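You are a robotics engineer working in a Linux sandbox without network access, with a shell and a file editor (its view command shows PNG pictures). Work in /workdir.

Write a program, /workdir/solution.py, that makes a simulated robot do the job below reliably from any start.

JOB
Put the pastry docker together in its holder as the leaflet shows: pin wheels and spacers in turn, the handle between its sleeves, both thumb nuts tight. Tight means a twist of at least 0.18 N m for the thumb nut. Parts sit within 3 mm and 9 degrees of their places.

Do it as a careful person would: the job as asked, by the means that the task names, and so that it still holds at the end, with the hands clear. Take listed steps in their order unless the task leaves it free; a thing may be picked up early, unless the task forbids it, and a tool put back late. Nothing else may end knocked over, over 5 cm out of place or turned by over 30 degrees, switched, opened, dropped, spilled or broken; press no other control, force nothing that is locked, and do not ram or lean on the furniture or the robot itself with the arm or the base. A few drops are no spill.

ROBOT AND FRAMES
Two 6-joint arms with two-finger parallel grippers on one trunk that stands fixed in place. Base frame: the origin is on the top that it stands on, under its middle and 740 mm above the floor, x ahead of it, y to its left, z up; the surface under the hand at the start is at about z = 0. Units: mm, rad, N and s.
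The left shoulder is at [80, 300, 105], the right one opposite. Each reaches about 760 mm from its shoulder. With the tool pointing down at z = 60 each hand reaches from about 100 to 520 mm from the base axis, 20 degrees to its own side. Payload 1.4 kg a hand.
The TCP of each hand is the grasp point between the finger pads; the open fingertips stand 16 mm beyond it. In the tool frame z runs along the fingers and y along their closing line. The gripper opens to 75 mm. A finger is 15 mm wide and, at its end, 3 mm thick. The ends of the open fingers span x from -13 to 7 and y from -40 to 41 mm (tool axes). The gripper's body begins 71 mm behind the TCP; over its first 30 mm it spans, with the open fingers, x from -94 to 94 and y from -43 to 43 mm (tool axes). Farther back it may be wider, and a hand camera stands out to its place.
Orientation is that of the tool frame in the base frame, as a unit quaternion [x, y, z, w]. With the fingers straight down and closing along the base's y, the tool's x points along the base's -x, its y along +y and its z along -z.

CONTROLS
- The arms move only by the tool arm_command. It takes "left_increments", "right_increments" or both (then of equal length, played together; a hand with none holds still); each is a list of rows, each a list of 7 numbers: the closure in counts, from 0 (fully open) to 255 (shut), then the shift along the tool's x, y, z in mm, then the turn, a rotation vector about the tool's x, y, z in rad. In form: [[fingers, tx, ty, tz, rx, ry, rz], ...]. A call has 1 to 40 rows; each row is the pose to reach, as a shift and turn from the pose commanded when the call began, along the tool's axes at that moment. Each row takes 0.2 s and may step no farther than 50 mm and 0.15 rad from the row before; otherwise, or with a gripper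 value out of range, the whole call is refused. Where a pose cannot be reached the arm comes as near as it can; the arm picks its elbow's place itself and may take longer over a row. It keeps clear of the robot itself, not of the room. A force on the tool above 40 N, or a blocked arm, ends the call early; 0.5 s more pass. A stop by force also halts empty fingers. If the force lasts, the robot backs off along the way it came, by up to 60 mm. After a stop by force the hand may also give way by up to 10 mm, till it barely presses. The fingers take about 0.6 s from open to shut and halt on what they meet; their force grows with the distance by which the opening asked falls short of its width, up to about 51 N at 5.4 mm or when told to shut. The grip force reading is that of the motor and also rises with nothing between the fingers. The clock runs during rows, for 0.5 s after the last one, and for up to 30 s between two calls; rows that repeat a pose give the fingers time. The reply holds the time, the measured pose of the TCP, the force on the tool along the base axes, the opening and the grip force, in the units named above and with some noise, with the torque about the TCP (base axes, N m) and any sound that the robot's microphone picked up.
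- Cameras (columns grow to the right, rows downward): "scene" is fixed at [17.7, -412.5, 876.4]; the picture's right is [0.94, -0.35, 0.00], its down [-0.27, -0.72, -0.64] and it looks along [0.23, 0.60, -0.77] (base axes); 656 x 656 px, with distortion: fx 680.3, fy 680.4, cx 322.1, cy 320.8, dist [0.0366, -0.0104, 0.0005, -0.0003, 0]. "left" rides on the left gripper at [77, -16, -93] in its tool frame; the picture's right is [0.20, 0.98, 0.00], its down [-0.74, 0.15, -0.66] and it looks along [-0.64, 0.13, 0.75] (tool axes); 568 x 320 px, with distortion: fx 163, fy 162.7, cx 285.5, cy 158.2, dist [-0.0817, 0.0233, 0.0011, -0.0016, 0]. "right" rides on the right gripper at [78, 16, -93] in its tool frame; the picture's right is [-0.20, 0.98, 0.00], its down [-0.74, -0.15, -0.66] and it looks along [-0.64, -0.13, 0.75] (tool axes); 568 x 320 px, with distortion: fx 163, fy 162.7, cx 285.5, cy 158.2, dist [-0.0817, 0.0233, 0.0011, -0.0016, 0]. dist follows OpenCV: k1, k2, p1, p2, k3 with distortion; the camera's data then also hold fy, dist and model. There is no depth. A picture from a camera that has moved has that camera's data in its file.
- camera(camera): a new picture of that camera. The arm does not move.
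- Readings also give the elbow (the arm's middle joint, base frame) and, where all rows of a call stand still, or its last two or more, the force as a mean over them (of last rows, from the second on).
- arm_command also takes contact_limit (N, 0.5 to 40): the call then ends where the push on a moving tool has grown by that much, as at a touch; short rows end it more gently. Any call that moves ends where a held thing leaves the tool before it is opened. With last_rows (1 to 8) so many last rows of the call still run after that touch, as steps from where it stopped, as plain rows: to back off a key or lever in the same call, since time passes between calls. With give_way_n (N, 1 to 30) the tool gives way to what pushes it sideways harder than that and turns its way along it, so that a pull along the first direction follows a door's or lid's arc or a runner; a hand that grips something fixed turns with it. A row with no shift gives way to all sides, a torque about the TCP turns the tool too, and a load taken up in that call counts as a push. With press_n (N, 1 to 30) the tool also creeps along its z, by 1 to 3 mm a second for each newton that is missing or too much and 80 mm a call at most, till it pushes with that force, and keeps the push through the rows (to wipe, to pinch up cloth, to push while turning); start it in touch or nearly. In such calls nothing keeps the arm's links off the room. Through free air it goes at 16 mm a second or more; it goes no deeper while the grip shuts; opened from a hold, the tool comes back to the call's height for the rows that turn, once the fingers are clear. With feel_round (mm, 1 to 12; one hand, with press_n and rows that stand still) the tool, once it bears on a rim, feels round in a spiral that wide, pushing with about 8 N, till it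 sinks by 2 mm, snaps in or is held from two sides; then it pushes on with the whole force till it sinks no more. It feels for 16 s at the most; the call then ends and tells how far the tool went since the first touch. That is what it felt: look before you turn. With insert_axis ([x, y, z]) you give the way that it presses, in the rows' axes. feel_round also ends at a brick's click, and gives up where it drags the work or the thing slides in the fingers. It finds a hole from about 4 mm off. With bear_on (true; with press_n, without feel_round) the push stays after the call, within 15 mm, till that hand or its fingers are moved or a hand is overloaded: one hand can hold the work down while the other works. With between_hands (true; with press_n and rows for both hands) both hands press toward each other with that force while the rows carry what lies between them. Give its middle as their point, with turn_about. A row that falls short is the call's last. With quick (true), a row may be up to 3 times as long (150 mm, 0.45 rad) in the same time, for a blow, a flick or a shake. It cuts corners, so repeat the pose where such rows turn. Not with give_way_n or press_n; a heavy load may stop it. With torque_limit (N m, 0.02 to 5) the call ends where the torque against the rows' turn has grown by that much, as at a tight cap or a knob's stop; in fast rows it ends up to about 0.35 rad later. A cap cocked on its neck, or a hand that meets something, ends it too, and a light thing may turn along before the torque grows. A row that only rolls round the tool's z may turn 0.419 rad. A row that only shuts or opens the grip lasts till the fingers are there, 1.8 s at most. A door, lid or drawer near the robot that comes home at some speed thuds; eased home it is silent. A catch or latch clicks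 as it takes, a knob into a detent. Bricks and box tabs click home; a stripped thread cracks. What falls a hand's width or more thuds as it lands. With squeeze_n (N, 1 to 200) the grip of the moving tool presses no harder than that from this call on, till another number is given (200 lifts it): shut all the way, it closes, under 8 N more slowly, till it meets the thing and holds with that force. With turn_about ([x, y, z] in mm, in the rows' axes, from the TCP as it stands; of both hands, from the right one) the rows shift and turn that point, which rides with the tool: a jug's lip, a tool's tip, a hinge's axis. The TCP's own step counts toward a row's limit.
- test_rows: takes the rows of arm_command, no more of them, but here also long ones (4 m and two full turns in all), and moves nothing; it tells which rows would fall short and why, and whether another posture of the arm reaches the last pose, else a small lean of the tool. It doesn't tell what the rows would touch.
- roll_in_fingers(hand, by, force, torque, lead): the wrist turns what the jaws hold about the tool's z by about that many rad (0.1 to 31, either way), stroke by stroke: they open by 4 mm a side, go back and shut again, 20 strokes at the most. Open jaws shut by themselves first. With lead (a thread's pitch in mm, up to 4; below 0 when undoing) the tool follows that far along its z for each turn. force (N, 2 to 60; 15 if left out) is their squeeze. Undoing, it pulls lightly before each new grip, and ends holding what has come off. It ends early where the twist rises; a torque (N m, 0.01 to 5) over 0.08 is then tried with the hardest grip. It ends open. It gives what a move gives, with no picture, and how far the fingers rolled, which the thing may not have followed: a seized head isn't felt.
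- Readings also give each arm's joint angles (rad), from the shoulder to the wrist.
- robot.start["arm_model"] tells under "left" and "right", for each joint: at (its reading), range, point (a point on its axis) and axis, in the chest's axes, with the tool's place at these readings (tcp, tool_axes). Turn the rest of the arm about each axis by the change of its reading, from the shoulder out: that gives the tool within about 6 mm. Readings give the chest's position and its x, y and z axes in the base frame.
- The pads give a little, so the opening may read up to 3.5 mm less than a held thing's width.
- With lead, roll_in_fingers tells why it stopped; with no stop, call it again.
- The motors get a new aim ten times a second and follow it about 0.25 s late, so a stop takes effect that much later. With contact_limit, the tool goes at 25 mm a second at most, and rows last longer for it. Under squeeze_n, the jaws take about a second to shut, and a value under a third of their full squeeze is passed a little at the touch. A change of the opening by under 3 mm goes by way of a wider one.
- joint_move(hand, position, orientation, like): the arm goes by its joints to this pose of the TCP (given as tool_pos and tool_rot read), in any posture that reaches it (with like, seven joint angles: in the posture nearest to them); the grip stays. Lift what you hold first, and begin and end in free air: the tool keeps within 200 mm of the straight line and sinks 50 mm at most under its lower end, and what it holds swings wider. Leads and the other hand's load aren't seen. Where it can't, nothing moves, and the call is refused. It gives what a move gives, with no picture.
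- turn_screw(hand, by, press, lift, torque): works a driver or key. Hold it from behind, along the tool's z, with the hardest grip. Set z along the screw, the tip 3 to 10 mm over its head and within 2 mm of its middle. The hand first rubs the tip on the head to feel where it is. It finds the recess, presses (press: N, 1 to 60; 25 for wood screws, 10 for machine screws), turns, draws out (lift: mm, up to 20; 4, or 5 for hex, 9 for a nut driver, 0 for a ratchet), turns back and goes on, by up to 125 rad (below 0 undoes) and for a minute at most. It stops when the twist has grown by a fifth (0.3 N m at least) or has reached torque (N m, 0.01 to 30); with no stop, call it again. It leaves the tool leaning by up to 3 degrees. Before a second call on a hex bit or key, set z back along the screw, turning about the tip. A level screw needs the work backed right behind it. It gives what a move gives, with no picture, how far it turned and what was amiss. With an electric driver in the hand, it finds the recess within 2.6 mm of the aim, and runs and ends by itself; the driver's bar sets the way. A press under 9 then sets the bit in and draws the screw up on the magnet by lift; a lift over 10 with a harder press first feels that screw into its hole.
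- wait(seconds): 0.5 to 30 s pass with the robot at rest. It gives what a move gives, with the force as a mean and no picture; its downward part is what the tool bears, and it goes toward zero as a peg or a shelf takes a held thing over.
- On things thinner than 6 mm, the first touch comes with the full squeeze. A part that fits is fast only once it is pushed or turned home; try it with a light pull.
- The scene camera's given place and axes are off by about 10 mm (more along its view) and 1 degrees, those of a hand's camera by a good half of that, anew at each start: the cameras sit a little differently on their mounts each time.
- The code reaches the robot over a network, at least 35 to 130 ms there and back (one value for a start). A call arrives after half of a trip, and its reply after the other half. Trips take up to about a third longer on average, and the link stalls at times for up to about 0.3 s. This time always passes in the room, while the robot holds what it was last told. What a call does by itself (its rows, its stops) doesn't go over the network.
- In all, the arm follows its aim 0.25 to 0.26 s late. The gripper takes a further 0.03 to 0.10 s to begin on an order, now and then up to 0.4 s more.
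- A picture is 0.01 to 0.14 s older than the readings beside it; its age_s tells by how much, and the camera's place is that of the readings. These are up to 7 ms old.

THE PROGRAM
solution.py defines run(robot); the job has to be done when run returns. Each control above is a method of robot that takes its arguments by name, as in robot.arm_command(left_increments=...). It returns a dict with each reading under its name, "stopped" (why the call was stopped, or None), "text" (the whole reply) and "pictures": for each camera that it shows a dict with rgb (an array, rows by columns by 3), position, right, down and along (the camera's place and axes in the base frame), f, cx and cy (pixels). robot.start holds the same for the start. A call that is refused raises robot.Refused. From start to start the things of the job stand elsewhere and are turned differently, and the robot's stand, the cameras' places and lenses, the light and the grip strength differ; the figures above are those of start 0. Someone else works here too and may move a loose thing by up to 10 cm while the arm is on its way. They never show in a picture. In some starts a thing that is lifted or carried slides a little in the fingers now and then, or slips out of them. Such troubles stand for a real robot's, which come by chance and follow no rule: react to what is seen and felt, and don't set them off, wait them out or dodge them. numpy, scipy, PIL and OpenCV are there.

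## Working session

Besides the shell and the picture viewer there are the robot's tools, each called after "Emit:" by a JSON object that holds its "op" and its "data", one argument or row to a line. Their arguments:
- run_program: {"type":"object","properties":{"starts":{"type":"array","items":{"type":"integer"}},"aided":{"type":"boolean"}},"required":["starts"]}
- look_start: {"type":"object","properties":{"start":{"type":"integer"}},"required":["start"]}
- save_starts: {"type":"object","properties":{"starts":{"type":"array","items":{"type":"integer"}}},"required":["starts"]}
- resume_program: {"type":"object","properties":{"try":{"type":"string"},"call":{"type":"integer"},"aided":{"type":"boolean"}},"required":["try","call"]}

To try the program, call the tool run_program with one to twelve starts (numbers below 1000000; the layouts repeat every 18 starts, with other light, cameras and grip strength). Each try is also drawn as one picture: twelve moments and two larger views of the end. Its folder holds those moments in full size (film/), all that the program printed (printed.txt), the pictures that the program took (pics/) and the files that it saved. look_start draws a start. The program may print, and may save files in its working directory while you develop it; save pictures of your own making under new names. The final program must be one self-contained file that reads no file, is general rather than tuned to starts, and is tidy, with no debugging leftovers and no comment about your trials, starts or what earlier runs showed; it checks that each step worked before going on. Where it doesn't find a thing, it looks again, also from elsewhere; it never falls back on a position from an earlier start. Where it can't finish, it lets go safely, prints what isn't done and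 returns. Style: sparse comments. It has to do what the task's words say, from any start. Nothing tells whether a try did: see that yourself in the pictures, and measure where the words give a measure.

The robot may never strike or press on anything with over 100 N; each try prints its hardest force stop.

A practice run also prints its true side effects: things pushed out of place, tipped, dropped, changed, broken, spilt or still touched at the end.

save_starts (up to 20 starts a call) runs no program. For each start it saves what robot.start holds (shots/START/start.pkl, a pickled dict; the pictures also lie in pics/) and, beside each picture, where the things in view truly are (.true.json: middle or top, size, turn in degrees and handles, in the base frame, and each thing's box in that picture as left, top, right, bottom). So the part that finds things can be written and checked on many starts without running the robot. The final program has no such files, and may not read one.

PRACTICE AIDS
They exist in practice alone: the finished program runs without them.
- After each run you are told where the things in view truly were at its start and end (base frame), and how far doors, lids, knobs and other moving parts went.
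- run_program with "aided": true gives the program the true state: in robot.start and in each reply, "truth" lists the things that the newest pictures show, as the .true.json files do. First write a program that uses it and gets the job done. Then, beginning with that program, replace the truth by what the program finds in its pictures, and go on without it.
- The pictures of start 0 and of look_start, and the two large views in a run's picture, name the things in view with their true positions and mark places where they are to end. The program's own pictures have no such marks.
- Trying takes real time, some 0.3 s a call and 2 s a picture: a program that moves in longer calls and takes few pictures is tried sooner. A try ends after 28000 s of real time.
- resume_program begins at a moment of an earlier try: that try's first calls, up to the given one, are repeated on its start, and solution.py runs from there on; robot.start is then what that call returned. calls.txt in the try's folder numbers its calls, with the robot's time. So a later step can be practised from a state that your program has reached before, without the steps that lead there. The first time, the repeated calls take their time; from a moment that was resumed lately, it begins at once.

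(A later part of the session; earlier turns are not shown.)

```bash
cd /workdir; ls; wc -l src/*; cat src/a_geometry.py src/b_arm.py
```

```text
build.sh
dev
pics
runs
shots
solution.py
src
src_025
start0
v
  102 src/a_geometry.py
  321 src/b_arm.py
  194 src/c_view.py
  154 src/d_shapes.py
  210 src/e_scene.py
  145 src/f_find.py
  189 src/g_table.py
  173 src/h_plan.py
  403 src/i_job.py
 1891 total
"""Puts the pastry docker together in its holder. Lengths are in mm, poses are 4x4 matrices."""
import contextlib
import copy
import functools
import itertools

import cv2
import numpy as np
from scipy.linalg import block_diag
from scipy.spatial import ConvexHull
from scipy.spatial.transform import Rotation

X, Y, Z = range(3)
DEG = np.pi / 180
DOWN = np.diag([-1.0, 1, -1, 1])
inv = np.linalg.inv
norm = np.linalg.norm


class Setback(Exception):
    """A step that did not work and may be tried again."""


# Geometry

def shift(x=0.0, y=0.0, z=0.0):
    offset = np.stack(np.broadcast_arrays(x, y, z), -1)
    pose = np.zeros(offset.shape[:-1] + (4, 4)) + np.eye(4)
    pose[..., :3, 3] = offset
    return pose


def spin(axis, angle):
    pose = np.zeros(np.shape(angle) + (4, 4)) + np.eye(4)
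    i, j = (axis + 1) % 3, (axis + 2) % 3
    pose[..., i, i] = pose[..., j, j] = np.cos(angle)
    pose[..., j, i] = np.sin(angle)
    pose[..., i, j] = -pose[..., j, i]
    return pose


def twist(motion):
    motion = np.asarray(motion, float)
    pose = shift(*motion.T[:3])
    pose[..., :3, :3] = Rotation.from_rotvec(motion[..., 3:]).as_matrix()
    return pose


def untwist(pose):
    turn = Rotation.from_matrix(pose[..., :3, :3]).as_rotvec()
    return np.concatenate([pose[..., :3, 3], turn], -1)


def apply(pose, points):
    points = np.asarray(points, float)
    origin = pose[..., :3, 3] if points.ndim == 1 else pose[..., None, :3, 3]
    return points @ np.swapaxes(pose[..., :3, :3], -1, -2) + origin


def adjoint(pose):
    turn = pose[:3, :3]
    return np.block([[turn, np.cross(pose[:3, 3], turn.T).T], [np.zeros((3, 3)), turn]])


def heading(pose):
    return np.arctan2(pose[1, 0], pose[0, 0])


def apart(one, other):
    return norm(one[:2, 3] - other[:2, 3])


def grid(*axes):
    return np.array(list(itertools.product(*axes)), float).T


def block(x, y, top, radius=0.0, length=0.0, width=0.0, yaw=0.0, slope=0.0):
    """An obstacle on the table: a rectangle grown by radius that leans along its length by slope."""
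    return [x, y, top, radius, length / 2, width / 2, yaw, slope]


def block_round(points, radius=0.0):
    (x, y), (length, width), angle = cv2.minAreaRect(points[:, :2].astype(np.float32))
    return block(x, y, points[:, Z].max() + radius, radius, length, width, angle * DEG)


def clearance(balls, radii, blocks):
    """The least gap between each set of balls and the blocks."""
    gap = np.full(balls.shape[:-1], 60, np.float32)
    bx, by, bz = np.moveaxis(balls.astype(np.float32), -1, 0)
    ceiling = bz - radii - 60
    for x, y, top, radius, length, width, yaw, slope in blocks:
        near = ceiling < top
        dx, dy, z = bx[near] - x, by[near] - y, bz[near]
        along = np.abs(dx * np.cos(yaw) + dy * np.sin(yaw) - slope * z) - length
        across = np.abs(dy * np.cos(yaw) - dx * np.sin(yaw)) - width
        side = np.hypot(np.maximum(along, 0), np.maximum(across, 0))
        side += np.minimum(np.maximum(along, across), 0) - radius
        distance = np.hypot(np.maximum(side, 0), np.maximum(z - top, 0))
        distance += np.minimum(np.maximum(side, z - top), 0)
        gap[near] = np.minimum(gap[near], distance - np.broadcast_to(radii, near.shape)[near])
    return gap.min(-1)


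# The arms

class Chain:
    """An arm's kinematics. A posture is six joint angles, zero with the tool straight down."""

    AXES = (Z, Y, Y, Y, X, Z)
    REST = np.array([0, 0, 1, 1, 1, 0]) * np.pi / 2

    def __init__(self, model, chest):
        joints = np.flatnonzero(norm(model["axis"], axis=1))
        moved, points, signs = shift(*chest), [], []
        for joint, rest, rest_axis in zip(joints, self.REST, self.AXES):
            point, axis = np.array(model["point"][joint]), np.array(model["axis"][joint])
            points.append(apply(moved, point))
            signs.append(np.sign(moved[rest_axis, :3] @ axis))
            turn = twist(np.r_[0, 0, 0, axis * (rest - model["at"][joint])])
            moved = moved @ shift(*point) @ turn @ shift(*-point)
        points[4] = points[5] = np.array([points[5][X], points[5][Y], points[4][Z]])
        self.base = points[0]
        self.links = np.diff(points, axis=0, prepend=0)
        self.links[1:, Y] = 0
        self.flange = shift(*(apply(moved, model["tcp"]) - points[5])) @ DOWN
        self.joints, self.signs = joints, np.array(signs)
        self.low, self.high = np.sort(self.posture(np.transpose(model["range"])), 0)

    def posture(self, readings):
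        return (readings[..., self.joints] - self.REST) * self.signs

    def frames(self, posture):
        frame, frames = np.eye(4), []
        for joint, axis in enumerate(self.AXES):
            frame = frame @ shift(*self.links[joint]) @ spin(axis, posture[..., joint])
            frames.append(frame)
        return frames

    def tool(self, posture):
        return self.frames(posture)[-1] @ self.flange

    def solve(self, tool):
        """The elbow-up posture for each tool pose, NaN where it is too far."""
        wrist = tool @ inv(self.flange)
        x, y, z = np.moveaxis(wrist[..., :3, 3] - self.base, -1, 0)
        swing = np.arctan2(y, x)
        turn = spin(Z, -swing) @ wrist
        pitch = np.arctan2(turn[..., 0, 2], turn[..., 2, 2])
        lean = -np.arcsin(np.clip(turn[..., 1, 2], -1, 1))
        roll = np.arctan2(turn[..., 1, 0], turn[..., 1, 1])
        rise, upper, fore, drop = self.links[1:5, Z] + 1j * self.links[1:5, X]
        span = z + 1j * np.hypot(x, y) - rise - drop * np.exp(1j * pitch)
        cosine = (abs(span) ** 2 - abs(upper) ** 2 - abs(fore) ** 2) / (2 * abs(upper * fore))
        elbow = np.arccos(np.where(abs(cosine) < 1, cosine, np.nan)) - np.angle(fore / upper)
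        shoulder = np.angle(span) - np.angle(upper + fore * np.exp(1j * elbow))
        return np.stack([swing, shoulder, elbow, pitch - shoulder - elbow, lean, roll], -1)

    def stance(self, swing, reach, height, tilt, lean=0, roll=0):
        """The posture with the wrist at this place about the base; angles in degrees."""
        wrist = shift(*self.base[:2]) @ spin(Z, swing * DEG) @ shift(reach, 0, height)
        turn = spin(Y, -tilt * DEG) @ spin(X, lean * DEG) @ spin(Z, roll * DEG)
        return self.solve(wrist @ turn @ self.flange)

    def margin(self, posture):
        gap = np.minimum(posture - self.low, self.high - posture).min(-1)
        return np.nan_to_num(gap, nan=-1)


def hand_balls(opening, camera):
    """Balls (x, y, z, radius) in the tool frame that fill the fingers, the palm and the camera."""
    balls = []
    for z, radius, back in ((13.5, 2, 3), (5, 2.5, -4), (-5, 3.2, -13), (-16, 5, -22),
                            (-29, 7.5, -33), (-43, 10, -50), (-57, 13, -74)):
        for x in np.linspace(back, 7 - radius, int((7 - back) / (5 + radius)) + 1):
            balls += [[x, side * (opening / 2 + radius), z, radius] for side in (-1, 1)]
    balls += [[x, y, -75, 11] for x, y in grid(np.linspace(-84, -4, 6), range(-34, 35, 17)).T]
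    balls += [[-44, 0, z, 32] for z in (-105, -140)]
    balls += [[*point, 9] for point in np.linspace([0, 0, -112], camera, 5)[:-1]]
    return np.array(balls + [[*(camera + [5, 0, -6]), 21]])


class Link:
    """The robot and its newest readings."""

    def __init__(self, robot):
        self.robot, self.reply = robot, robot.start

    def call(self, control, **arguments):
        try:
            reply = getattr(self.robot, control)(**arguments)
        except self.robot.Refused as refusal:
            raise Setback(f"{control} was refused: {refusal}") from refusal
        if control != "camera":
            self.reply = reply
        return reply


class Arm:
    """Moves one arm in true coordinates, by way of its calibration."""

    def __init__(self, link, side):
        self.link, self.side = link, side
        model = link.reply["arm_model"][side]
        self.chain = Chain(model, link.reply["chest position"])
        self.outward = np.sign(self.chain.base[Y])
        start = self.chain.tool(self.chain.posture(np.array(model["at"])))
        self.drawn_mount = inv(start) @ camera_pose(link.reply["pictures"][side])
        self.errors = np.zeros(17)
        self.local = np.eye(4)
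        self.closure = 0
        self.load = None
        self.rest = self.posture
        self.failures = []

    def reading(self, name):
        return np.array(self.link.reply[f"{self.side}_{name}"])

    @property
    def posture(self):
        return self.chain.posture(self.reading("joint angles"))

    @property
    def read_pose(self):
        return self.chain.tool(self.posture)

    @property
    def opening(self):
        return float(self.reading("grip_width"))

    @property
    def mount(self):
        return self.drawn_mount @ twist(self.errors[11:])

    @property
    def stand(self):
        base = shift(*self.chain.base)
        return base @ twist(np.r_[self.errors[6:11], 0]) @ inv(base)

    def tool(self, posture=None):
        posture = self.posture if posture is None else posture
        return self.local @ self.stand @ self.chain.tool(posture + self.errors[:6])

    def solve(self, tool):
        return self.chain.solve(inv(self.local @ self.stand) @ tool) - self.errors[:6]

    def camera(self, posture):
        """The camera's pose, and how each calibration error moves it, in its own axes."""
        stand = self.stand
        frames = [stand @ frame for frame in self.chain.frames(posture + self.errors[:6])]
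        pose = frames[-1] @ self.chain.flange @ self.mount
        back = inv(pose)
        joints = [adjoint(back @ frame)[:, 3 + axis] for frame, axis in zip(frames, Chain.AXES)]
        footing = adjoint(back @ stand @ shift(*self.chain.base))[:, :5]
        return pose, np.hstack([np.transpose(joints), footing, np.eye(6)])

    def gap(self, postures, blocks, opening, load=None):
        """The room that arm, hand and load have at each posture; negative if out of range."""
        usable = self.chain.margin(postures) > 0.02
        gaps = np.full(usable.shape, -50.0)
        frames = self.chain.frames(postures[usable] + self.errors[:6])
        frames = [self.local @ self.stand @ frame for frame in frames]
        tools = frames[5] @ self.chain.flange
        hand = hand_balls(opening, self.drawn_mount[:3, 3])
        hand = hand if load is None else np.vstack([hand, load])
        fore = apply(frames[2], np.outer(np.linspace(0, 1, 6), self.chain.links[3]))
        wrist = apply(frames[4], [[0, 0, 0], [55, 0, 0]])
        gaps[usable] = np.min([clearance(apply(tools, hand[:, :3]), hand[:, 3], blocks),
                               clearance(np.hstack([fore, wrist]), 42, blocks),
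                               self.own_gap(postures[usable], load)], 0)
        return gaps

    def own_gap(self, postures, load):
        """The room to the arm's own base and upper arm, with the wide hand that the robot assumes."""
        flanks = [[x, y, z, 11] for x, y, z in grid((-83, -42, 0), (-54, 54), (-72, -92)).T]
        hand = np.vstack([hand_balls(75, self.drawn_mount[:3, 3]), flanks, *([] if load is None else [load])])
        frames = self.chain.frames(postures)
        balls = apply(frames[5] @ self.chain.flange, hand[:, :3])
        x, y, z = np.moveaxis(apply(inv(frames[1]), balls), -1, 0)
        upper = np.sqrt(x * x + y * y + (z - z.clip(0, 200)) ** 2) - hand[:, 3] - 48
        base = [block(*self.chain.base[:2], 130, 50), block(*self.chain.base[:2], 60, 7, 72, 200)]
        return np.minimum(upper.min(-1, initial=60), clearance(balls, hand[:, 3], base))

    def blocks(self, posture):
        """The arm as an obstacle to the other."""
        joints = np.array([frame[:3, 3] for frame in self.chain.frames(posture)])
        tool = self.tool(posture)
        return ([block_round(joints[[0, 2]], 55), block_round(joints[2:], 55),
                 block_round(apply(tool, self.drawn_mount[None, :3, 3]), 27)]
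                + [block_round(apply(tool, body)) for body in hand_bodies(30)])

    def steps(self, start, goal, length=35, angle=0.125):
        """Postures along the straight way in joint space, without the start."""
        tools = self.chain.tool(np.linspace(start, goal, 9))
        motion = untwist(inv(tools[:-1]) @ tools[1:]) * 8
        count = max(norm(motion[:, :3], axis=1).max() / length,
                    norm(motion[:, 3:], axis=1).max() / angle)
        return np.linspace(start, goal, int(count) + 2)[1:]

    def route(self, goal, blocks, opening):
        """Corner postures of a free way to the goal."""
        start = self.posture
        load = None if self.load is None else self.load.balls
        ends = np.clip([start, goal], self.chain.low + 0.03, self.chain.high - 0.03)
        ends = self.gap(ends, blocks, opening, load)

        def free(one, other):
            way = self.steps(one, other, 9, 0.07)
            spare = [end - 1.5 + np.abs(way - posture).max(1) * 25
                     for end, posture in zip(ends, (start, goal))]
            return np.all(self.gap(way, blocks, opening, load) > np.minimum(14, np.min(spare, 0)))

        if free(start, goal):
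            return [goal]
        random = np.random.default_rng(0)
        vias = start + (goal - start) * random.uniform(-0.1, 1.1, (600, 1))
        vias += random.normal([0, -0.2, 0, 0, 0, 0], [0.25, 0.3, 0.3, 0.3, 0.25, 0.4], (600, 6))
        vias = vias[self.gap(vias, blocks, opening, load) > 20]
        heads, tails = [], []
        for via in sorted(vias, key=lambda via: norm(via - start) + norm(via - goal))[:120]:
            head, tail = free(start, via), free(via, goal)
            if head and tail:
                return [via, goal]
            heads += [via] * int(head)
            tails += [via] * int(tail)
        for head, tail in itertools.product(heads[:15], tails[:15]):
            if free(head, tail):
                return [head, tail, goal]
        raise Setback("no free way")

    def command(self, motions, **options):
        rows = [[self.closure, *motion] for motion in np.asarray(motions, float).tolist()]
        return self.link.call("arm_command", **{f"{self.side}_increments": rows}, **options)["stopped"]

    def follow(self, postures, **options):
        if np.isnan(postures).any():
            raise Setback("out of reach")
        for first in range(0, len(postures), 24):
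            tools = self.chain.tool(np.array(postures[first:first + 24]))
            stopped = self.command(untwist(inv(self.read_pose) @ tools), **options)
            if stopped:
                return stopped
        return None

    def travel(self, goal, blocks, opening=None):
        way = [self.posture]
        for corner in self.route(goal, blocks, max(self.opening, opening or 0)):
            way += [*self.steps(way[-1], corner), corner]
        if opening is not None:
            self.closure = closure(opening)
        stopped = self.follow(way[1:])
        self.local = np.eye(4)
        if stopped:
            raise Setback(f"the arm was held up: {stopped}")
        if np.abs(self.posture - goal).max() > 0.12:
            self.failures.append(goal)
            raise Setback("the arm fell short")

    def slide(self, goal, stride=16, **options):
        start = self.tool()
        motion = untwist(inv(start) @ goal)
        count = int(max(norm(motion[:3]) / stride, norm(motion[3:]) / 0.1)) + 1
        shares = np.minimum(np.arange(1, count + 2) / count, 1)
        stopped = self.follow(self.solve(start @ twist(np.outer(shares, motion))), **options)
        if stopped:
            raise Setback(f"the hand was held up: {stopped}")

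    def settle(self, goal, tolerance=0.5, tries=4):
        """Takes out what the soft joints leave of a move."""
        for _ in range(tries):
            miss = untwist(inv(self.tool()) @ goal)
            if norm(miss[:3]) < tolerance and norm(miss[3:]) < 0.012:
                return
            if norm(miss[:3]) > 15 or norm(miss[3:]) > 0.14 or self.command([0.75 * miss]):
                self.failures.append(self.solve(goal))
                raise Setback("the hand did not get to its place")

    def swing(self, axis, home, angle, step=8 * DEG, **options):
        """Turns the hand about the axis's z till it is at this angle from the pose home."""
        now = untwist(self.tool() @ inv(home))[5]
        angles = np.linspace(now, angle, int(abs(angle - now) / step) + 2)[1:]
        return self.follow(self.solve(axis @ spin(Z, angles) @ inv(axis) @ home), **options)

    def set_fingers(self, opening, **options):
        self.closure = closure(opening)
        self.command(np.zeros((1, 6)), **options)

    def over(self, goal):
        return (self.tool() - goal)[Z, 3]

    @property
    def axes(self):
        """The room's axes as the rows have to name them."""
        moved = self.chain.tool(self.solve(shift(*np.eye(3) * -0.1) @ self.tool()))
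        axes = (inv(self.read_pose) @ moved)[:, :3, 3] / -0.1
        return np.where(np.isnan(axes), self.tool()[:3, :3], axes)

    @property
    def down(self):
        return (-self.axes[Z]).tolist()

    def sink(self, goal, height, force=4, wriggles=()):
        """Presses down till the tool is at this height over goal or stalls; gives its height."""
        wriggles = [0, *wriggles]
        while wriggles and (before := self.over(goal)) > height:
            count = 8 if wriggles[0] else int(np.clip((before - height) / 2.5 + 2, 4, 12))
            angles = np.arange(count) * np.pi / 3.5
            rows = np.column_stack([np.sin(angles), np.sin(2 * angles)]) @ self.axes[:2] * wriggles[0]
            stopped = self.command(np.pad(rows, ((0, 0), (0, 3))), press_n=force, insert_axis=self.down)
            if stopped:
                raise Setback(f"the press was stopped: {stopped}")
            if before - self.over(goal) < 1.2:
                wriggles.pop(0)
        return self.over(goal)


def closure(opening):
    return int(np.clip((75 - opening) * 3.4, 0, 255))


def camera_pose(picture):
    axes = np.transpose([picture["right"], picture["down"], picture["along"]])
    return twist(np.r_[picture["position"], Rotation.from_matrix(axes).as_rotvec()])
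```

```bash
cd /workdir; cat src/h_plan.py
```

```text
# Planning

def grip(point, tilt, pad, turn=np.eye(4)):
    """The tool's pose in a part's frame, with the pad's point (x, z) at this point of the part."""
    return shift(*point) @ turn @ spin(Y, -tilt * DEG) @ DOWN @ shift(-pad[0], 0, -pad[1])


TILTS = {24: 0, 32: 0.5, 16: 0.5, 40: 3, 6: 3, -12: 5, -28: 7, 52: 7}
SIDEWAYS = spin(X, np.pi / 2) @ spin(Z, -np.pi / 2)
GRIPS = {
    "wheel": [(cost, grip((0, 0, 7.5), tilt, (0, 10.5))) for tilt, cost in TILTS.items()],
    "spacer": [(cost, grip((0, 0, 7), tilt, (1, 11.5))) for tilt, cost in TILTS.items()],
    "nut": [(cost, grip((0, 0, 9), tilt, (2, 11.5))) for tilt, cost in TILTS.items()],
    "sleeve": [(cost + extra, grip((0, 0, height), tilt, (-2, 6)))
               for tilt, cost in TILTS.items() for height, extra in ((28, 0), (18, 1.5))],
    "handle": [(abs(lean) / 6 + abs(tilt - 20) / 15 + (along > 50) * 3,
                grip((along, 0, 12.2), tilt, (1, 8.5 + abs(lean) / 7), spin(X, lean * DEG) @ spin(Z, turn)))
               for lean in (0, -10, 10, -18, 18, -25, 25) for turn in (0, np.pi)
               for tilt in (-15, 5, 20, 35) for along in (48, 74)],
    "plate": [(cost + extra + abs(lean) / 2, grip((0, 0, 2.5), tilt, pad, spin(X, lean * DEG)))
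              for tilt, cost in TILTS.items() for lean in (0, -12, 12, -18, 18)
              for pad, extra in (((0, 9.5), 0), ((1, 11.5), 2), ((3, 13.8), 6))[:3 - bool(lean)]],
    "frame": [(abs(tilt - 40) / 5 + pad[1] / 3, grip((BAR, 0, 45), tilt, pad, SIDEWAYS))
              for tilt in (12, 26, 33, 40, 47) for pad in ((-2, 6), (1, 10))]
             + [(0, grip((AXLE, 0, 114), tilt, (-2, 6), spin(Z, turn * DEG)))
                for tilt in (12, 28) for turn in range(-90, 91, 30)]}
WIDTHS = {"wheel": 52, "spacer": 21.5, "sleeve": 22, "nut": 25, "handle": 22.5, "plate": 29.5,
          "frame": 10}
OPENINGS = {"wheel": 75, "spacer": 42, "sleeve": 44, "nut": 45, "handle": 38, "plate": 41, "frame": 32}
AZIMUTH = 15 * DEG
HOVER = 65


def turns(kind):
    """The turns about its own axis that leave a part as it was."""
    step = AZIMUTH if kind in ROUND else np.pi if kind == "plate" else 2 * np.pi
    return spin(Z, np.arange(0, 6.28, step))


class Place:
    """Where a part is to go: an offset from another thing, and the way down to there."""

    def __init__(self, kind, base, offset, entry, release=0.0):
        self.kind, self.base, self.offset, self.entry = kind, base, offset, entry
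        self.heights = [entry + (9 if entry > 0 else HOVER), entry, release]
        self.screwed = kind == "nut" and entry > 0
        self.part = None
        self.turned = 0

    @property
    def pose(self):
        return self.offset if self.base is None else self.base.pose @ self.offset


def rate(arm, tools, heights, blocks, opening):
    """How good each tool pose is to come down to, and minus infinity where it cannot be done."""
    postures = arm.solve(shift(z=np.reshape(heights, (-1,) + (1,) * (tools.ndim - 2)) + 3) @ tools)
    hand = hand_balls(opening, arm.drawn_mount[:3, 3])
    lowest = (apply(tools, hand[:, :3])[..., Z] - hand[:, 3]).min(-1) + min(heights)
    margin = arm.chain.margin(postures).min(0)
    for failure in arm.failures:
        margin[(np.abs(postures - failure).max(-1) < 0.14).any(0)] = -1
    postures[:, (lowest < -0.5) | (margin < 0.04)] = np.nan
    gaps = arm.gap(postures, blocks, opening).min(0)
    strain = np.abs(postures[0, ..., 4:]).sum(-1) + 3 * np.maximum(-0.7 - postures[-1, ..., 2], 0)
    return np.where(gaps > 2.5, np.minimum(gaps, 14) + 20 * np.minimum(margin, 0.25) - 2 * strain, -np.inf)


def rate_picks(arm, kind, pose, grips, blocks):
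    ways = turns(kind)
    if kind in ROUND and pose[Z, Z] < 0.8:
        centre = shift(*SHAPES[kind].centre)
        ways = np.concatenate([ways, centre @ spin(X, np.pi) @ inv(centre) @ ways])
    tools = pose @ ways @ grips[:, None]
    return rate(arm, tools, [HOVER, 30, 0], blocks, OPENINGS[kind]), tools


def rate_places(arm, place, grips, blocks):
    """Like rate_picks; also for how many steps of azimuth the hand can then turn clockwise."""
    tools = place.pose @ turns(place.kind) @ grips[:, None]
    scores = rate(arm, tools, place.heights, blocks, WIDTHS[place.kind] + 14)
    strokes = np.zeros(scores.shape, int)
    if place.screwed:
        ahead = np.array([np.roll(scores, step, 1) for step in range(8)])
        worst = np.minimum.accumulate(ahead)[3:] + 3 * np.arange(5)[:, None, None]
        scores, strokes = worst.max(0), worst.argmax(0) + 3
    return scores, tools, strokes


def best_transfer(arms, kind, pose, place, obstacles):
    """The best way to bring a part straight to the place: its score, the arm and the pick pose."""
    costs, grips = map(np.array, zip(*GRIPS[kind]))
    best = -np.inf, None, None
    for arm in arms:
        blocks = obstacles(arm)
        scores, tools = rate_picks(arm, kind, pose, grips, blocks)
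        usable = np.isfinite(scores.max(1))
        if usable.any():
            ends = rate_places(arm, place, grips[usable], blocks)[0].max(1)
            scores = scores[usable] + (ends - costs[usable])[:, None]
            if scores.max() > best[0]:
                best = scores.max(), arm, tools[usable][np.unravel_index(scores.argmax(), scores.shape)]
    return best


def best_screwing(arms, place, obstacles, active):
    """The arm, tool pose and stroke that are best for turning a nut that sits on its stud."""
    costs, grips = map(np.array, zip(*GRIPS["nut"]))
    options = []
    for arm in arms:
        scores, tools, strokes = rate_places(arm, place, grips, obstacles(arm))
        scores += 4 * (arm is active) - costs[:, None]
        best = np.unravel_index(scores.argmax(), scores.shape)
        options.append((scores[best], arm, tools[best], strokes[best] * AZIMUTH))
    score, arm, tool, stroke = max(options, key=lambda option: option[0])
    if score == -np.inf:
        raise Setback("there is no room to turn the nut")
    return arm, tool, stroke


def free_spots(kind, near, blocks):
    """Resting poses for a part on open table, the handiest first."""
    spots = grid(range(170, 440, 45), range(-405, 590, 45)).T
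    spots = spots[np.argsort(norm((spots - [280, near[Y]]) * [1.5, 1], axis=1))]
    rest = RESTS[kind][-1 if kind == "plate" else 0]
    yaws = [0] if kind in ROUND else np.arange(0, 6.28 / (1 + (kind == "plate")), np.pi / 4)
    for spot, yaw in itertools.product(spots, yaws):
        pose = shift(*spot) @ spin(Z, yaw) @ rest
        if clearance(Thing(kind, pose, None).balls[:, :3], 0, blocks) > 35:
            yield pose


def best_relay(arms, part, place, obstacles):
    """A free spot on the way to the place, with the arm and pick pose that get the part there."""
    costs, grips = map(np.array, zip(*GRIPS[part.kind]))
    able = [arm for arm in arms
            if np.isfinite(rate_picks(arm, part.kind, part.pose, grips, obstacles(arm, False))[0].max())]
    near = (part.middle + place.pose[:3, 3]) / 2
    spots = free_spots(part.kind, near, obstacles(None)) if able else []
    best = -np.inf, None, None, None
    for tried, pose in enumerate(itertools.islice(spots, 80)):
        stop = Place(part.kind, None, pose, 0)
        there, arm, tool = best_transfer(able, part.kind, part.pose, stop, lambda arm: obstacles(arm, False))
        if arm is not None:
            score = there + best_transfer(arms, part.kind, pose, place, obstacles)[0]
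            best = max(best, (score, arm, tool, stop), key=lambda option: option[0])
        if best[0] > 50 - 2 * tried:
            break
    return best


def best_handover(arms, part, place, obstacles):
    """Like best_relay, with a pose in the air at which the other arm can take the part."""
    grips = np.array([tool for _, tool in GRIPS[part.kind]])
    best = -np.inf, None, None, None
    for giver, taker in (arms, arms[::-1]):
        blocks, others = obstacles(giver), obstacles(taker)
        picks, tools = rate_picks(giver, part.kind, part.pose, grips, blocks)
        usable = np.flatnonzero(np.isfinite(picks[:, 0]))
        for z, x, y, yaw in grid((55, 85), (260, 320), (40, -30), np.arange(-5, 6) / 2).T:
            pose = shift(x, y * taker.outward, z) @ spin(Z, yaw - np.pi / 2)
            if not len(usable) or clearance(Thing(part.kind, pose, None).corners, 0, blocks) < 15:
                continue
            there = rate(giver, pose @ grips[usable], [20, 0], blocks, 30) + picks[usable, 0]
            for score, way in zip(there, usable):
                if score + 38 > best[0]:
                    crowded = others + giver.blocks(giver.solve(pose @ grips[way]))
                    score += best_transfer([taker], part.kind, pose, place, lambda _: crowded)[0]
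                    if score > best[0] + 1:
                        best = score, giver, tools[way, 0], Place(part.kind, None, pose, 0)
    return best
```

```bash
cd /workdir; cat src/i_job.py
```

```text
# The job

HEIGHTS = {"wheel": 14, "spacer": 12, "sleeve": 48, "handle": 24}
STEPS = ([("frame", 0)] + [("wheel", AXLE), ("spacer", AXLE)] * 4 + [("wheel", AXLE)]
         + [("sleeve", BAR), ("handle", BAR), ("sleeve", BAR), ("plate", 0), ("nut", AXLE), ("nut", BAR)])
TAPS = [(0, 0), (1, 0), (-1, 0), (0, 0), (2, 0), (-2, 0), (0.5, 0.87), (-0.5, -0.87), (-0.5, 0.87),
        (0.5, -0.87), (3, 0), (-3, 0)]
LEAD_IN, TURNS = 5, 6
TIGHT = 0.35


class Job:
    def __init__(self, robot):
        self.table = Table(robot)
        self.arms = self.table.arms
        self.done = 0
        self.places = []
        self.frame = None
        self.lost = None
        self.giver = None
        self.clear_height = 0
        self.unseen = []

    def lay_out(self):
        """Works out every part's seat; the frame stands in for itself until it is seated."""
        holders = [thing for thing in self.table.things if thing.kind == "holder"]
        if not holders:
            raise Setback("the holder was not found")
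        seat = Place("frame", holders[0], shift(z=HOLDER_TOP), 15)
        self.frame = Thing("frame", seat.pose, np.diag([0.8, 0.8, 0.3, 0.012, 0.005, 0.02]))
        self.places, stacks = [seat], {AXLE: 5, BAR: 5}
        for kind, rod in STEPS[1:]:
            height = {"plate": SHOULDER, "nut": SHOULDER + 5}.get(kind) or stacks[rod]
            release = max(SHOULDER - height - 3, 0) if kind in ("wheel", "spacer", "sleeve") else 0
            self.places.append(Place(kind, self.frame, shift(rod, 0, height), STUD_TOP - height, release))
            if kind in HEIGHTS:
                stacks[rod] += HEIGHTS[kind]

    def loose(self, kind):
        return [thing for thing in self.table.things
                if thing.kind == kind and thing.landmark and thing is not self.frame]

    def plan(self, parts, place, later=()):
        """The next move toward the place: score, part, arm, pick pose and where the part goes."""
        def obstacles(part):
            def blocks(arm, ahead=True):
                gone = [thing for thing in self.table.things if ahead and thing.kind in gone_by_then]
                extra = [each for thing in later if ahead for each in thing.blocks]
                return self.table.obstacles(arm, [part] + gone) + extra
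            return blocks

        gone_by_then = {thing.kind for thing in later} - {place.kind, "sleeve"}
        options = []
        for part in parts:
            score, arm, tool = best_transfer(self.arms, part.kind, part.pose, place, obstacles(part))
            options.append((score + 2 * (arm is self.table.active), part, arm, tool, place))
        for part in parts:
            if max(option[0] for option in options) == -np.inf:
                detour = best_handover if part.kind == "frame" else best_relay
                score, arm, tool, stop = detour(self.arms, part, place, obstacles(part))
                options.append((score, part, arm, tool, stop))
        best = max(options, key=lambda option: option[0])
        if best[0] == -np.inf:
            raise Setback(f"no way was found to take the {place.kind}")
        return best[1:]

    def make_room(self):
        """Moves the parts that would be out of reach once the docker has grown."""
        for part in [thing for kind in WIDTHS for thing in self.loose(kind) if kind != "frame"]:
            last = max(i for i, place in enumerate(self.places) if place.kind == part.kind)
            later = [Thing(place.kind, place.pose, None) for place in self.places[:last]]
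            try:
                _, arm, tool, stop = self.plan([part], self.places[last], later)
                if stop.base is None:
                    self.pick(arm, part, tool)
                    self.set_down(arm, stop)
            except Setback:
                with contextlib.suppress(Setback):
                    self.recover()
                    self.empty_hands()

    def pick(self, arm, part, tool):
        table, opening = self.table, OPENINGS[part.kind]
        table.go(arm, arm.solve(shift(z=HOVER) @ tool), opening)
        before, view, self.clear_height = part.pose, table.look(arm), tool[Z, 3] + HOVER
        if not table.refind(part, view) and self.giver is None:
            table.things.remove(part)
            self.lost = part.kind, part.middle, [view]
            raise Setback(f"the {part.kind} is gone from its place")
        tool = (shift(*(part.pose - before)[:3, 3]) if part.upright else part.pose @ inv(before)) @ tool
        if rate(arm, tool[None], [30, 1.5], table.obstacles(arm, [part]), opening)[0] == -np.inf:
            raise Setback(f"there is no room at the {part.kind}")
        above = shift(z=16 if part.kind == "frame" else part.corners[:, Z].max() + 10 - tool[Z, 3] + 8) @ tool
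        try:
            arm.slide(above)
            arm.settle(above, 1.2, 2)
            arm.slide(tool)
            arm.settle(tool, 0.7)
            arm.set_fingers(0, squeeze_n=200)
            if not -4.5 < arm.opening - WIDTHS[part.kind] < 3:
                raise Setback(f"the {part.kind} was missed")
        except Setback:
            arm.set_fingers(opening)
            raise
        arm.load = copy.copy(part)
        arm.load.pose = inv(arm.tool()) @ part.pose
        try:
            if self.giver is not None:
                self.hand_over(arm)
        finally:
            table.things.remove(part)
        arm.slide(shift(z=HOVER * (tool[Z, 3] < 100)) @ tool, 22)

    def hold_out(self, arm, stop):
        """Keeps the load in the air for the other hand to take."""
        self.table.go(arm, arm.solve(stop.pose @ inv(arm.load.pose)))
        self.table.look(arm)
        self.table.things.append(copy.copy(arm.load))
        self.table.note(self.table.things[-1], arm.tool() @ arm.load.pose)
        arm.rest, self.giver, self.table.active = arm.posture, arm, None

    def hand_over(self, taker):
        giver, self.giver, giver.load = self.giver, None, None
        giver.set_fingers(OPENINGS[taker.load.kind])
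        giver.slide(giver.tool() @ shift(z=-45))
        taker.rest, self.table.active = taker.posture, giver
        try:
            self.table.park(giver)
        finally:
            self.table.active = taker

    def seat_pose(self, arm, place):
        """The tool pose that seats the load as it is held, and the stroke that is free there."""
        hold = inv(arm.load.pose)
        if place.kind in ROUND:
            if hold[Z, Z] > 0:
                centre = shift(*arm.load.shape.centre)
                hold = centre @ spin(X, np.pi) @ inv(centre) @ hold
            hold = spin(Z, np.arctan2(hold[X, Y], hold[Y, Y])) @ hold
        scores, tools, strokes = rate_places(arm, place, hold[None], self.table.obstacles(arm))
        turn = norm(untwist(inv(arm.tool()) @ tools[0])[:, 3:], axis=1)
        best = np.argmax(scores[0] + 4 * (turn < 0.13))
        if scores[0, best] == -np.inf:
            raise Setback(f"the {place.kind} is held awkwardly")
        return tools[0, best], strokes[0, best] * AZIMUTH

    def line_up(self, arm, place, doubt=False):
        """Brings the load over the place and measures both; gives what seat_pose gives."""
        looked = False
        for _ in range(5):
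            goal, stroke = self.seat_pose(arm, place)
            hover = shift(z=place.heights[0]) @ goal
            miss = untwist(inv(arm.tool()) @ hover)
            if norm(miss[:3]) > 12 or norm(miss[3:]) > 0.2:
                self.table.go(arm, arm.solve(hover))
            elif looked:
                self.clear_height = hover[Z, 3]
                return goal, stroke
            self.check_hold(arm)
            self.table.look(arm, doubt and not looked)
            looked = True
        raise Setback(f"the {place.kind} could not be lined up")

    @staticmethod
    def check_hold(arm):
        if arm.opening < WIDTHS[arm.load.kind] - 6:
            raise Setback(f"the {arm.load.kind} slipped out")

    def release(self, arm, place):
        """Lets go; gives the part, at the place."""
        self.check_hold(arm)
        part, arm.load = arm.load, None
        part.pose = place.pose
        arm.set_fingers(min(WIDTHS[part.kind] + 16, 75))
        return part

    def set_down(self, arm, stop):
        goal, _ = self.line_up(arm, stop)
        arm.slide(shift(z=5) @ goal)
        arm.sink(goal, -1, 3)
        self.table.things.append(self.release(arm, stop))
        self.table.note(self.table.things[-1], stop.pose)
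        arm.slide(shift(z=HOVER) @ goal, 22)

    @staticmethod
    def approach(arm, place, goal, offset):
        """Puts the load just over its rod, off by ahead and aside as the camera sees it."""
        goal = shift(*spin(Z, heading(goal))[:2, :2] @ offset) @ goal
        above = shift(z=place.entry + 3) @ goal
        arm.slide(above)
        arm.settle(above, 0.5)
        return goal

    def insert(self, arm, place):
        """Feels a ring or the plate over the rods' ends, or the frame into its holes."""
        aim, enough = (place.entry - 22, place.entry - 19.5) if place.kind in HEIGHTS else (0.5, 4)
        for tried, tap in enumerate(TAPS):
            goal, _ = self.line_up(arm, place, tried == 3)
            goal = self.approach(arm, place, goal, np.multiply(tap, 1.6 if place.kind == "plate" else 3))
            height = arm.sink(goal, aim, 6 if place.kind == "frame" else 4)
            if aim + 1 < height < place.entry - 4:
                height = arm.sink(goal, aim, 5, (1.2, 2, 3))
            if height < enough:
                return goal
            arm.slide(shift(z=place.heights[0] - height) @ arm.tool())
        raise Setback(f"the {place.kind} would not go on")

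    def lower(self, arm, goal):
        """Takes a ring down its rod as far as the hand has room."""
        heights = np.arange(arm.over(goal), 1.5, -3)
        postures = arm.solve(shift(z=heights) @ goal)
        free = np.logical_and.accumulate(arm.gap(postures, self.table.obstacles(arm), arm.opening + 14) > 4)
        if free.sum() > 1:
            arm.slide(shift(z=heights[free][-1]) @ goal, 10)

    def start_nut(self, arm, place):
        """Feels the stud's end with the nut's face, then turns the nut till it drops over it."""
        goal = self.approach(arm, place, self.line_up(arm, place)[0], (0, 6.5))
        arm.sink(goal, place.entry - 8, 3)
        end = arm.read_pose[Z, 3]
        for tried, tap in enumerate(TAPS):
            arm.slide(shift(z=place.heights[0] - arm.over(goal)) @ arm.tool())
            goal, stroke = self.line_up(arm, place, tried == 3)
            goal = self.approach(arm, place, goal, np.multiply(tap, 1.6))
            arm.sink(goal, place.entry - 1, 3)
            axis, start = shift(*apply(arm.tool(), arm.load.middle)), arm.tool()
            arm.swing(axis, start, -stroke, press_n=3, insert_axis=arm.down)
            if arm.read_pose[Z, 3] < end - 2.7:
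                place.turned = stroke / (2 * np.pi)
                return arm.tool()
            arm.swing(axis, start, 0)
        raise Setback("the nut would not go on")

    def fit_part(self, arm, place):
        goal = self.start_nut(arm, place) if place.screwed else self.insert(arm, place)
        if place.kind in HEIGHTS:
            self.lower(arm, goal)
        part = self.release(arm, place)
        place.part = self.frame if place.kind == "frame" else part
        place.part.landmark = place.kind == "frame"
        self.table.things.append(place.part)
        if place.screwed:
            part.pose = shift(z=TURNS) @ part.pose
        up = shift(z=place.heights[0] + 4) @ goal
        arm.slide(goal @ shift(z=-45) if place.kind == "frame" else up, 22)

    def confirm(self, place):
        """Checks by sight that the part is at its place, or else looks for it on the table."""
        table, part = self.table, place.part
        near = [] if table.active is None else [table.look(table.active)]
        for view in itertools.chain(near, itertools.islice(table.tour(part.middle), 3)):
            others = [thing for thing in table.things if thing is not part]
            part.support = examine(part.kind, part.pose, [view], others, 1, 1).support
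            if part.support > 0.42:
                return
        table.things.remove(part)
        if table.search(part.kind, part.middle):
            place.part = None
            raise Setback(f"the {part.kind} fell off")
        table.things.append(part)
        self.unseen.append(part.kind)

    def screw(self, place):
        """Runs the nut down in strokes till it is tight."""
        table, before = self.table, place.pose
        arm, goal, stroke = best_screwing(self.arms, place, lambda arm: table.obstacles(arm, [place.part]),
                                          table.active)
        self.clear_height = goal[Z, 3] + place.heights[0] + 8
        table.go(arm, arm.solve(shift(z=place.heights[0] + 8) @ goal), 42)
        table.look(arm)
        goal, axis, drag = place.pose @ inv(before) @ goal, shift(*place.pose[:3, 3]), []
        arm.slide(shift(z=TURNS + 1) @ goal)
        tight = False
        try:
            while not tight:
                place.part.pose = shift(z=max(TURNS - place.turned, 0)) @ place.pose
                home = place.part.pose @ inv(place.pose) @ goal
                arm.set_fingers(37)
                arm.swing(axis, home, 0, 22 * DEG, quick=True)
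                arm.settle(home, 1.3, 2)
                arm.set_fingers(0, squeeze_n=25)
                if abs(arm.opening - WIDTHS["nut"]) > 4 or place.turned > 2 * TURNS:
                    raise Setback("the nut does not run down")
                if arm.swing(axis, home, -stroke, torque_limit=0.25):
                    tight = self.tighten(arm, axis, home, stroke, np.median(drag or [0.1]))
                else:
                    drag.append(arm.reading("wrist_torque")[Z])
                place.turned -= untwist(arm.tool() @ inv(home))[5] / (2 * np.pi)
        finally:
            arm.set_fingers(42)
        if place.turned < TURNS - 2.5:
            arm.failures.append(arm.posture)
            raise Setback("the nut binds before it is down")
        place.part.pose = place.pose
        arm.slide(shift(z=place.heights[0] + 4) @ arm.tool(), 22)

    @staticmethod
    def tighten(arm, axis, home, stroke, drag):
        """Turns on in small steps; tells whether the twist has grown by enough beyond the drag."""
        arm.set_fingers(0, squeeze_n=200)
        twists = [0]
        for angle in np.arange(untwist(arm.tool() @ inv(home))[5], -stroke, -3 * DEG):
            arm.swing(axis, home, angle - 3 * DEG)
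            twists.append(arm.reading("wrist_torque")[Z] - drag)
            if min(twists[-2:]) > TIGHT or min(twists[-6:]) > 0.8 * TIGHT:
                return True
        return False

    def recover(self):
        """Gets the hand up and clear after a setback, and finds what has been lost."""
        arm = self.table.active
        if arm is None:
            return
        if arm.load is not None:
            arm.set_fingers(0)
            if arm.opening < WIDTHS[arm.load.kind] - 6:
                self.lost, arm.load = (arm.load.kind, arm.tool()[:3, 3], []), None
        up = shift(z=max(self.clear_height - arm.tool()[Z, 3], 10)) @ arm.tool()
        if arm.chain.margin(arm.solve(up)) > 0:
            arm.slide(up)
        if self.lost is not None:
            lost, self.lost = self.lost, None
            self.table.search(*lost)

    def empty_hands(self):
        for arm in self.arms:
            if arm.load is not None:
                hold = inv(arm.load.pose)[None]
                blocks = self.table.obstacles(arm)
                for pose in free_spots(arm.load.kind, arm.tool()[:3, 3], blocks):
                    stop = Place(arm.load.kind, None, pose, 0)
                    if rate_places(arm, stop, hold, blocks)[0].max() > 5:
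                        self.set_down(arm, stop)
                        break

    def advance(self, place):
        """Brings a part to the place, or nearer to it."""
        arm, stop = self.table.active, place
        if arm is None or arm.load is None:
            if not self.loose(place.kind) and not self.table.search(place.kind, place.pose[:3, 3]):
                raise Setback(f"no {place.kind} was found")
            part, arm, tool, stop = self.plan(self.loose(place.kind), place)
            self.pick(arm, part, tool)
        if stop is place:
            self.fit_part(arm, place)
        elif place.kind == "frame":
            self.hold_out(arm, stop)
        else:
            self.set_down(arm, stop)

    def mount(self, place):
        setbacks = []
        for _ in range(14):
            try:
                if place.part is None:
                    self.advance(place)
                if place.part is not None:
                    self.confirm(place)
                    if place.screwed:
                        self.screw(place)
                        self.confirm(place)
                    return
            except Setback as setback:
                setbacks.append(setback)
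                with contextlib.suppress(Setback):
                    self.recover()
                    if len(setbacks) % 2 == 0:
                        self.empty_hands()
        raise setbacks[-1] if setbacks else Setback(f"the {place.kind} did not get to its place")

    def prepare(self):
        self.table.survey()
        self.table.park(self.table.active)
        self.lay_out()
        self.make_room()

    def work(self):
        self.prepare()
        for place in self.places:
            self.mount(place)
            self.done += 1

    def withdraw(self):
        self.empty_hands()
        if self.table.active is not None:
            self.table.park(self.table.active)


def run(robot):
    job = Job(robot)
    try:
        job.work()
    except Setback as setback:
        print(f"Stopped: {setback}.")
        print("Not fitted:", ", ".join(kind for kind, _ in STEPS[job.done:]))
    if job.unseen:
        print("Fitted by touch, but not seen in place:", ", ".join(job.unseen))
    try:
        job.withdraw()
    except Setback as setback:
        print(f"The hand could not be put aside: {setback}.")
```

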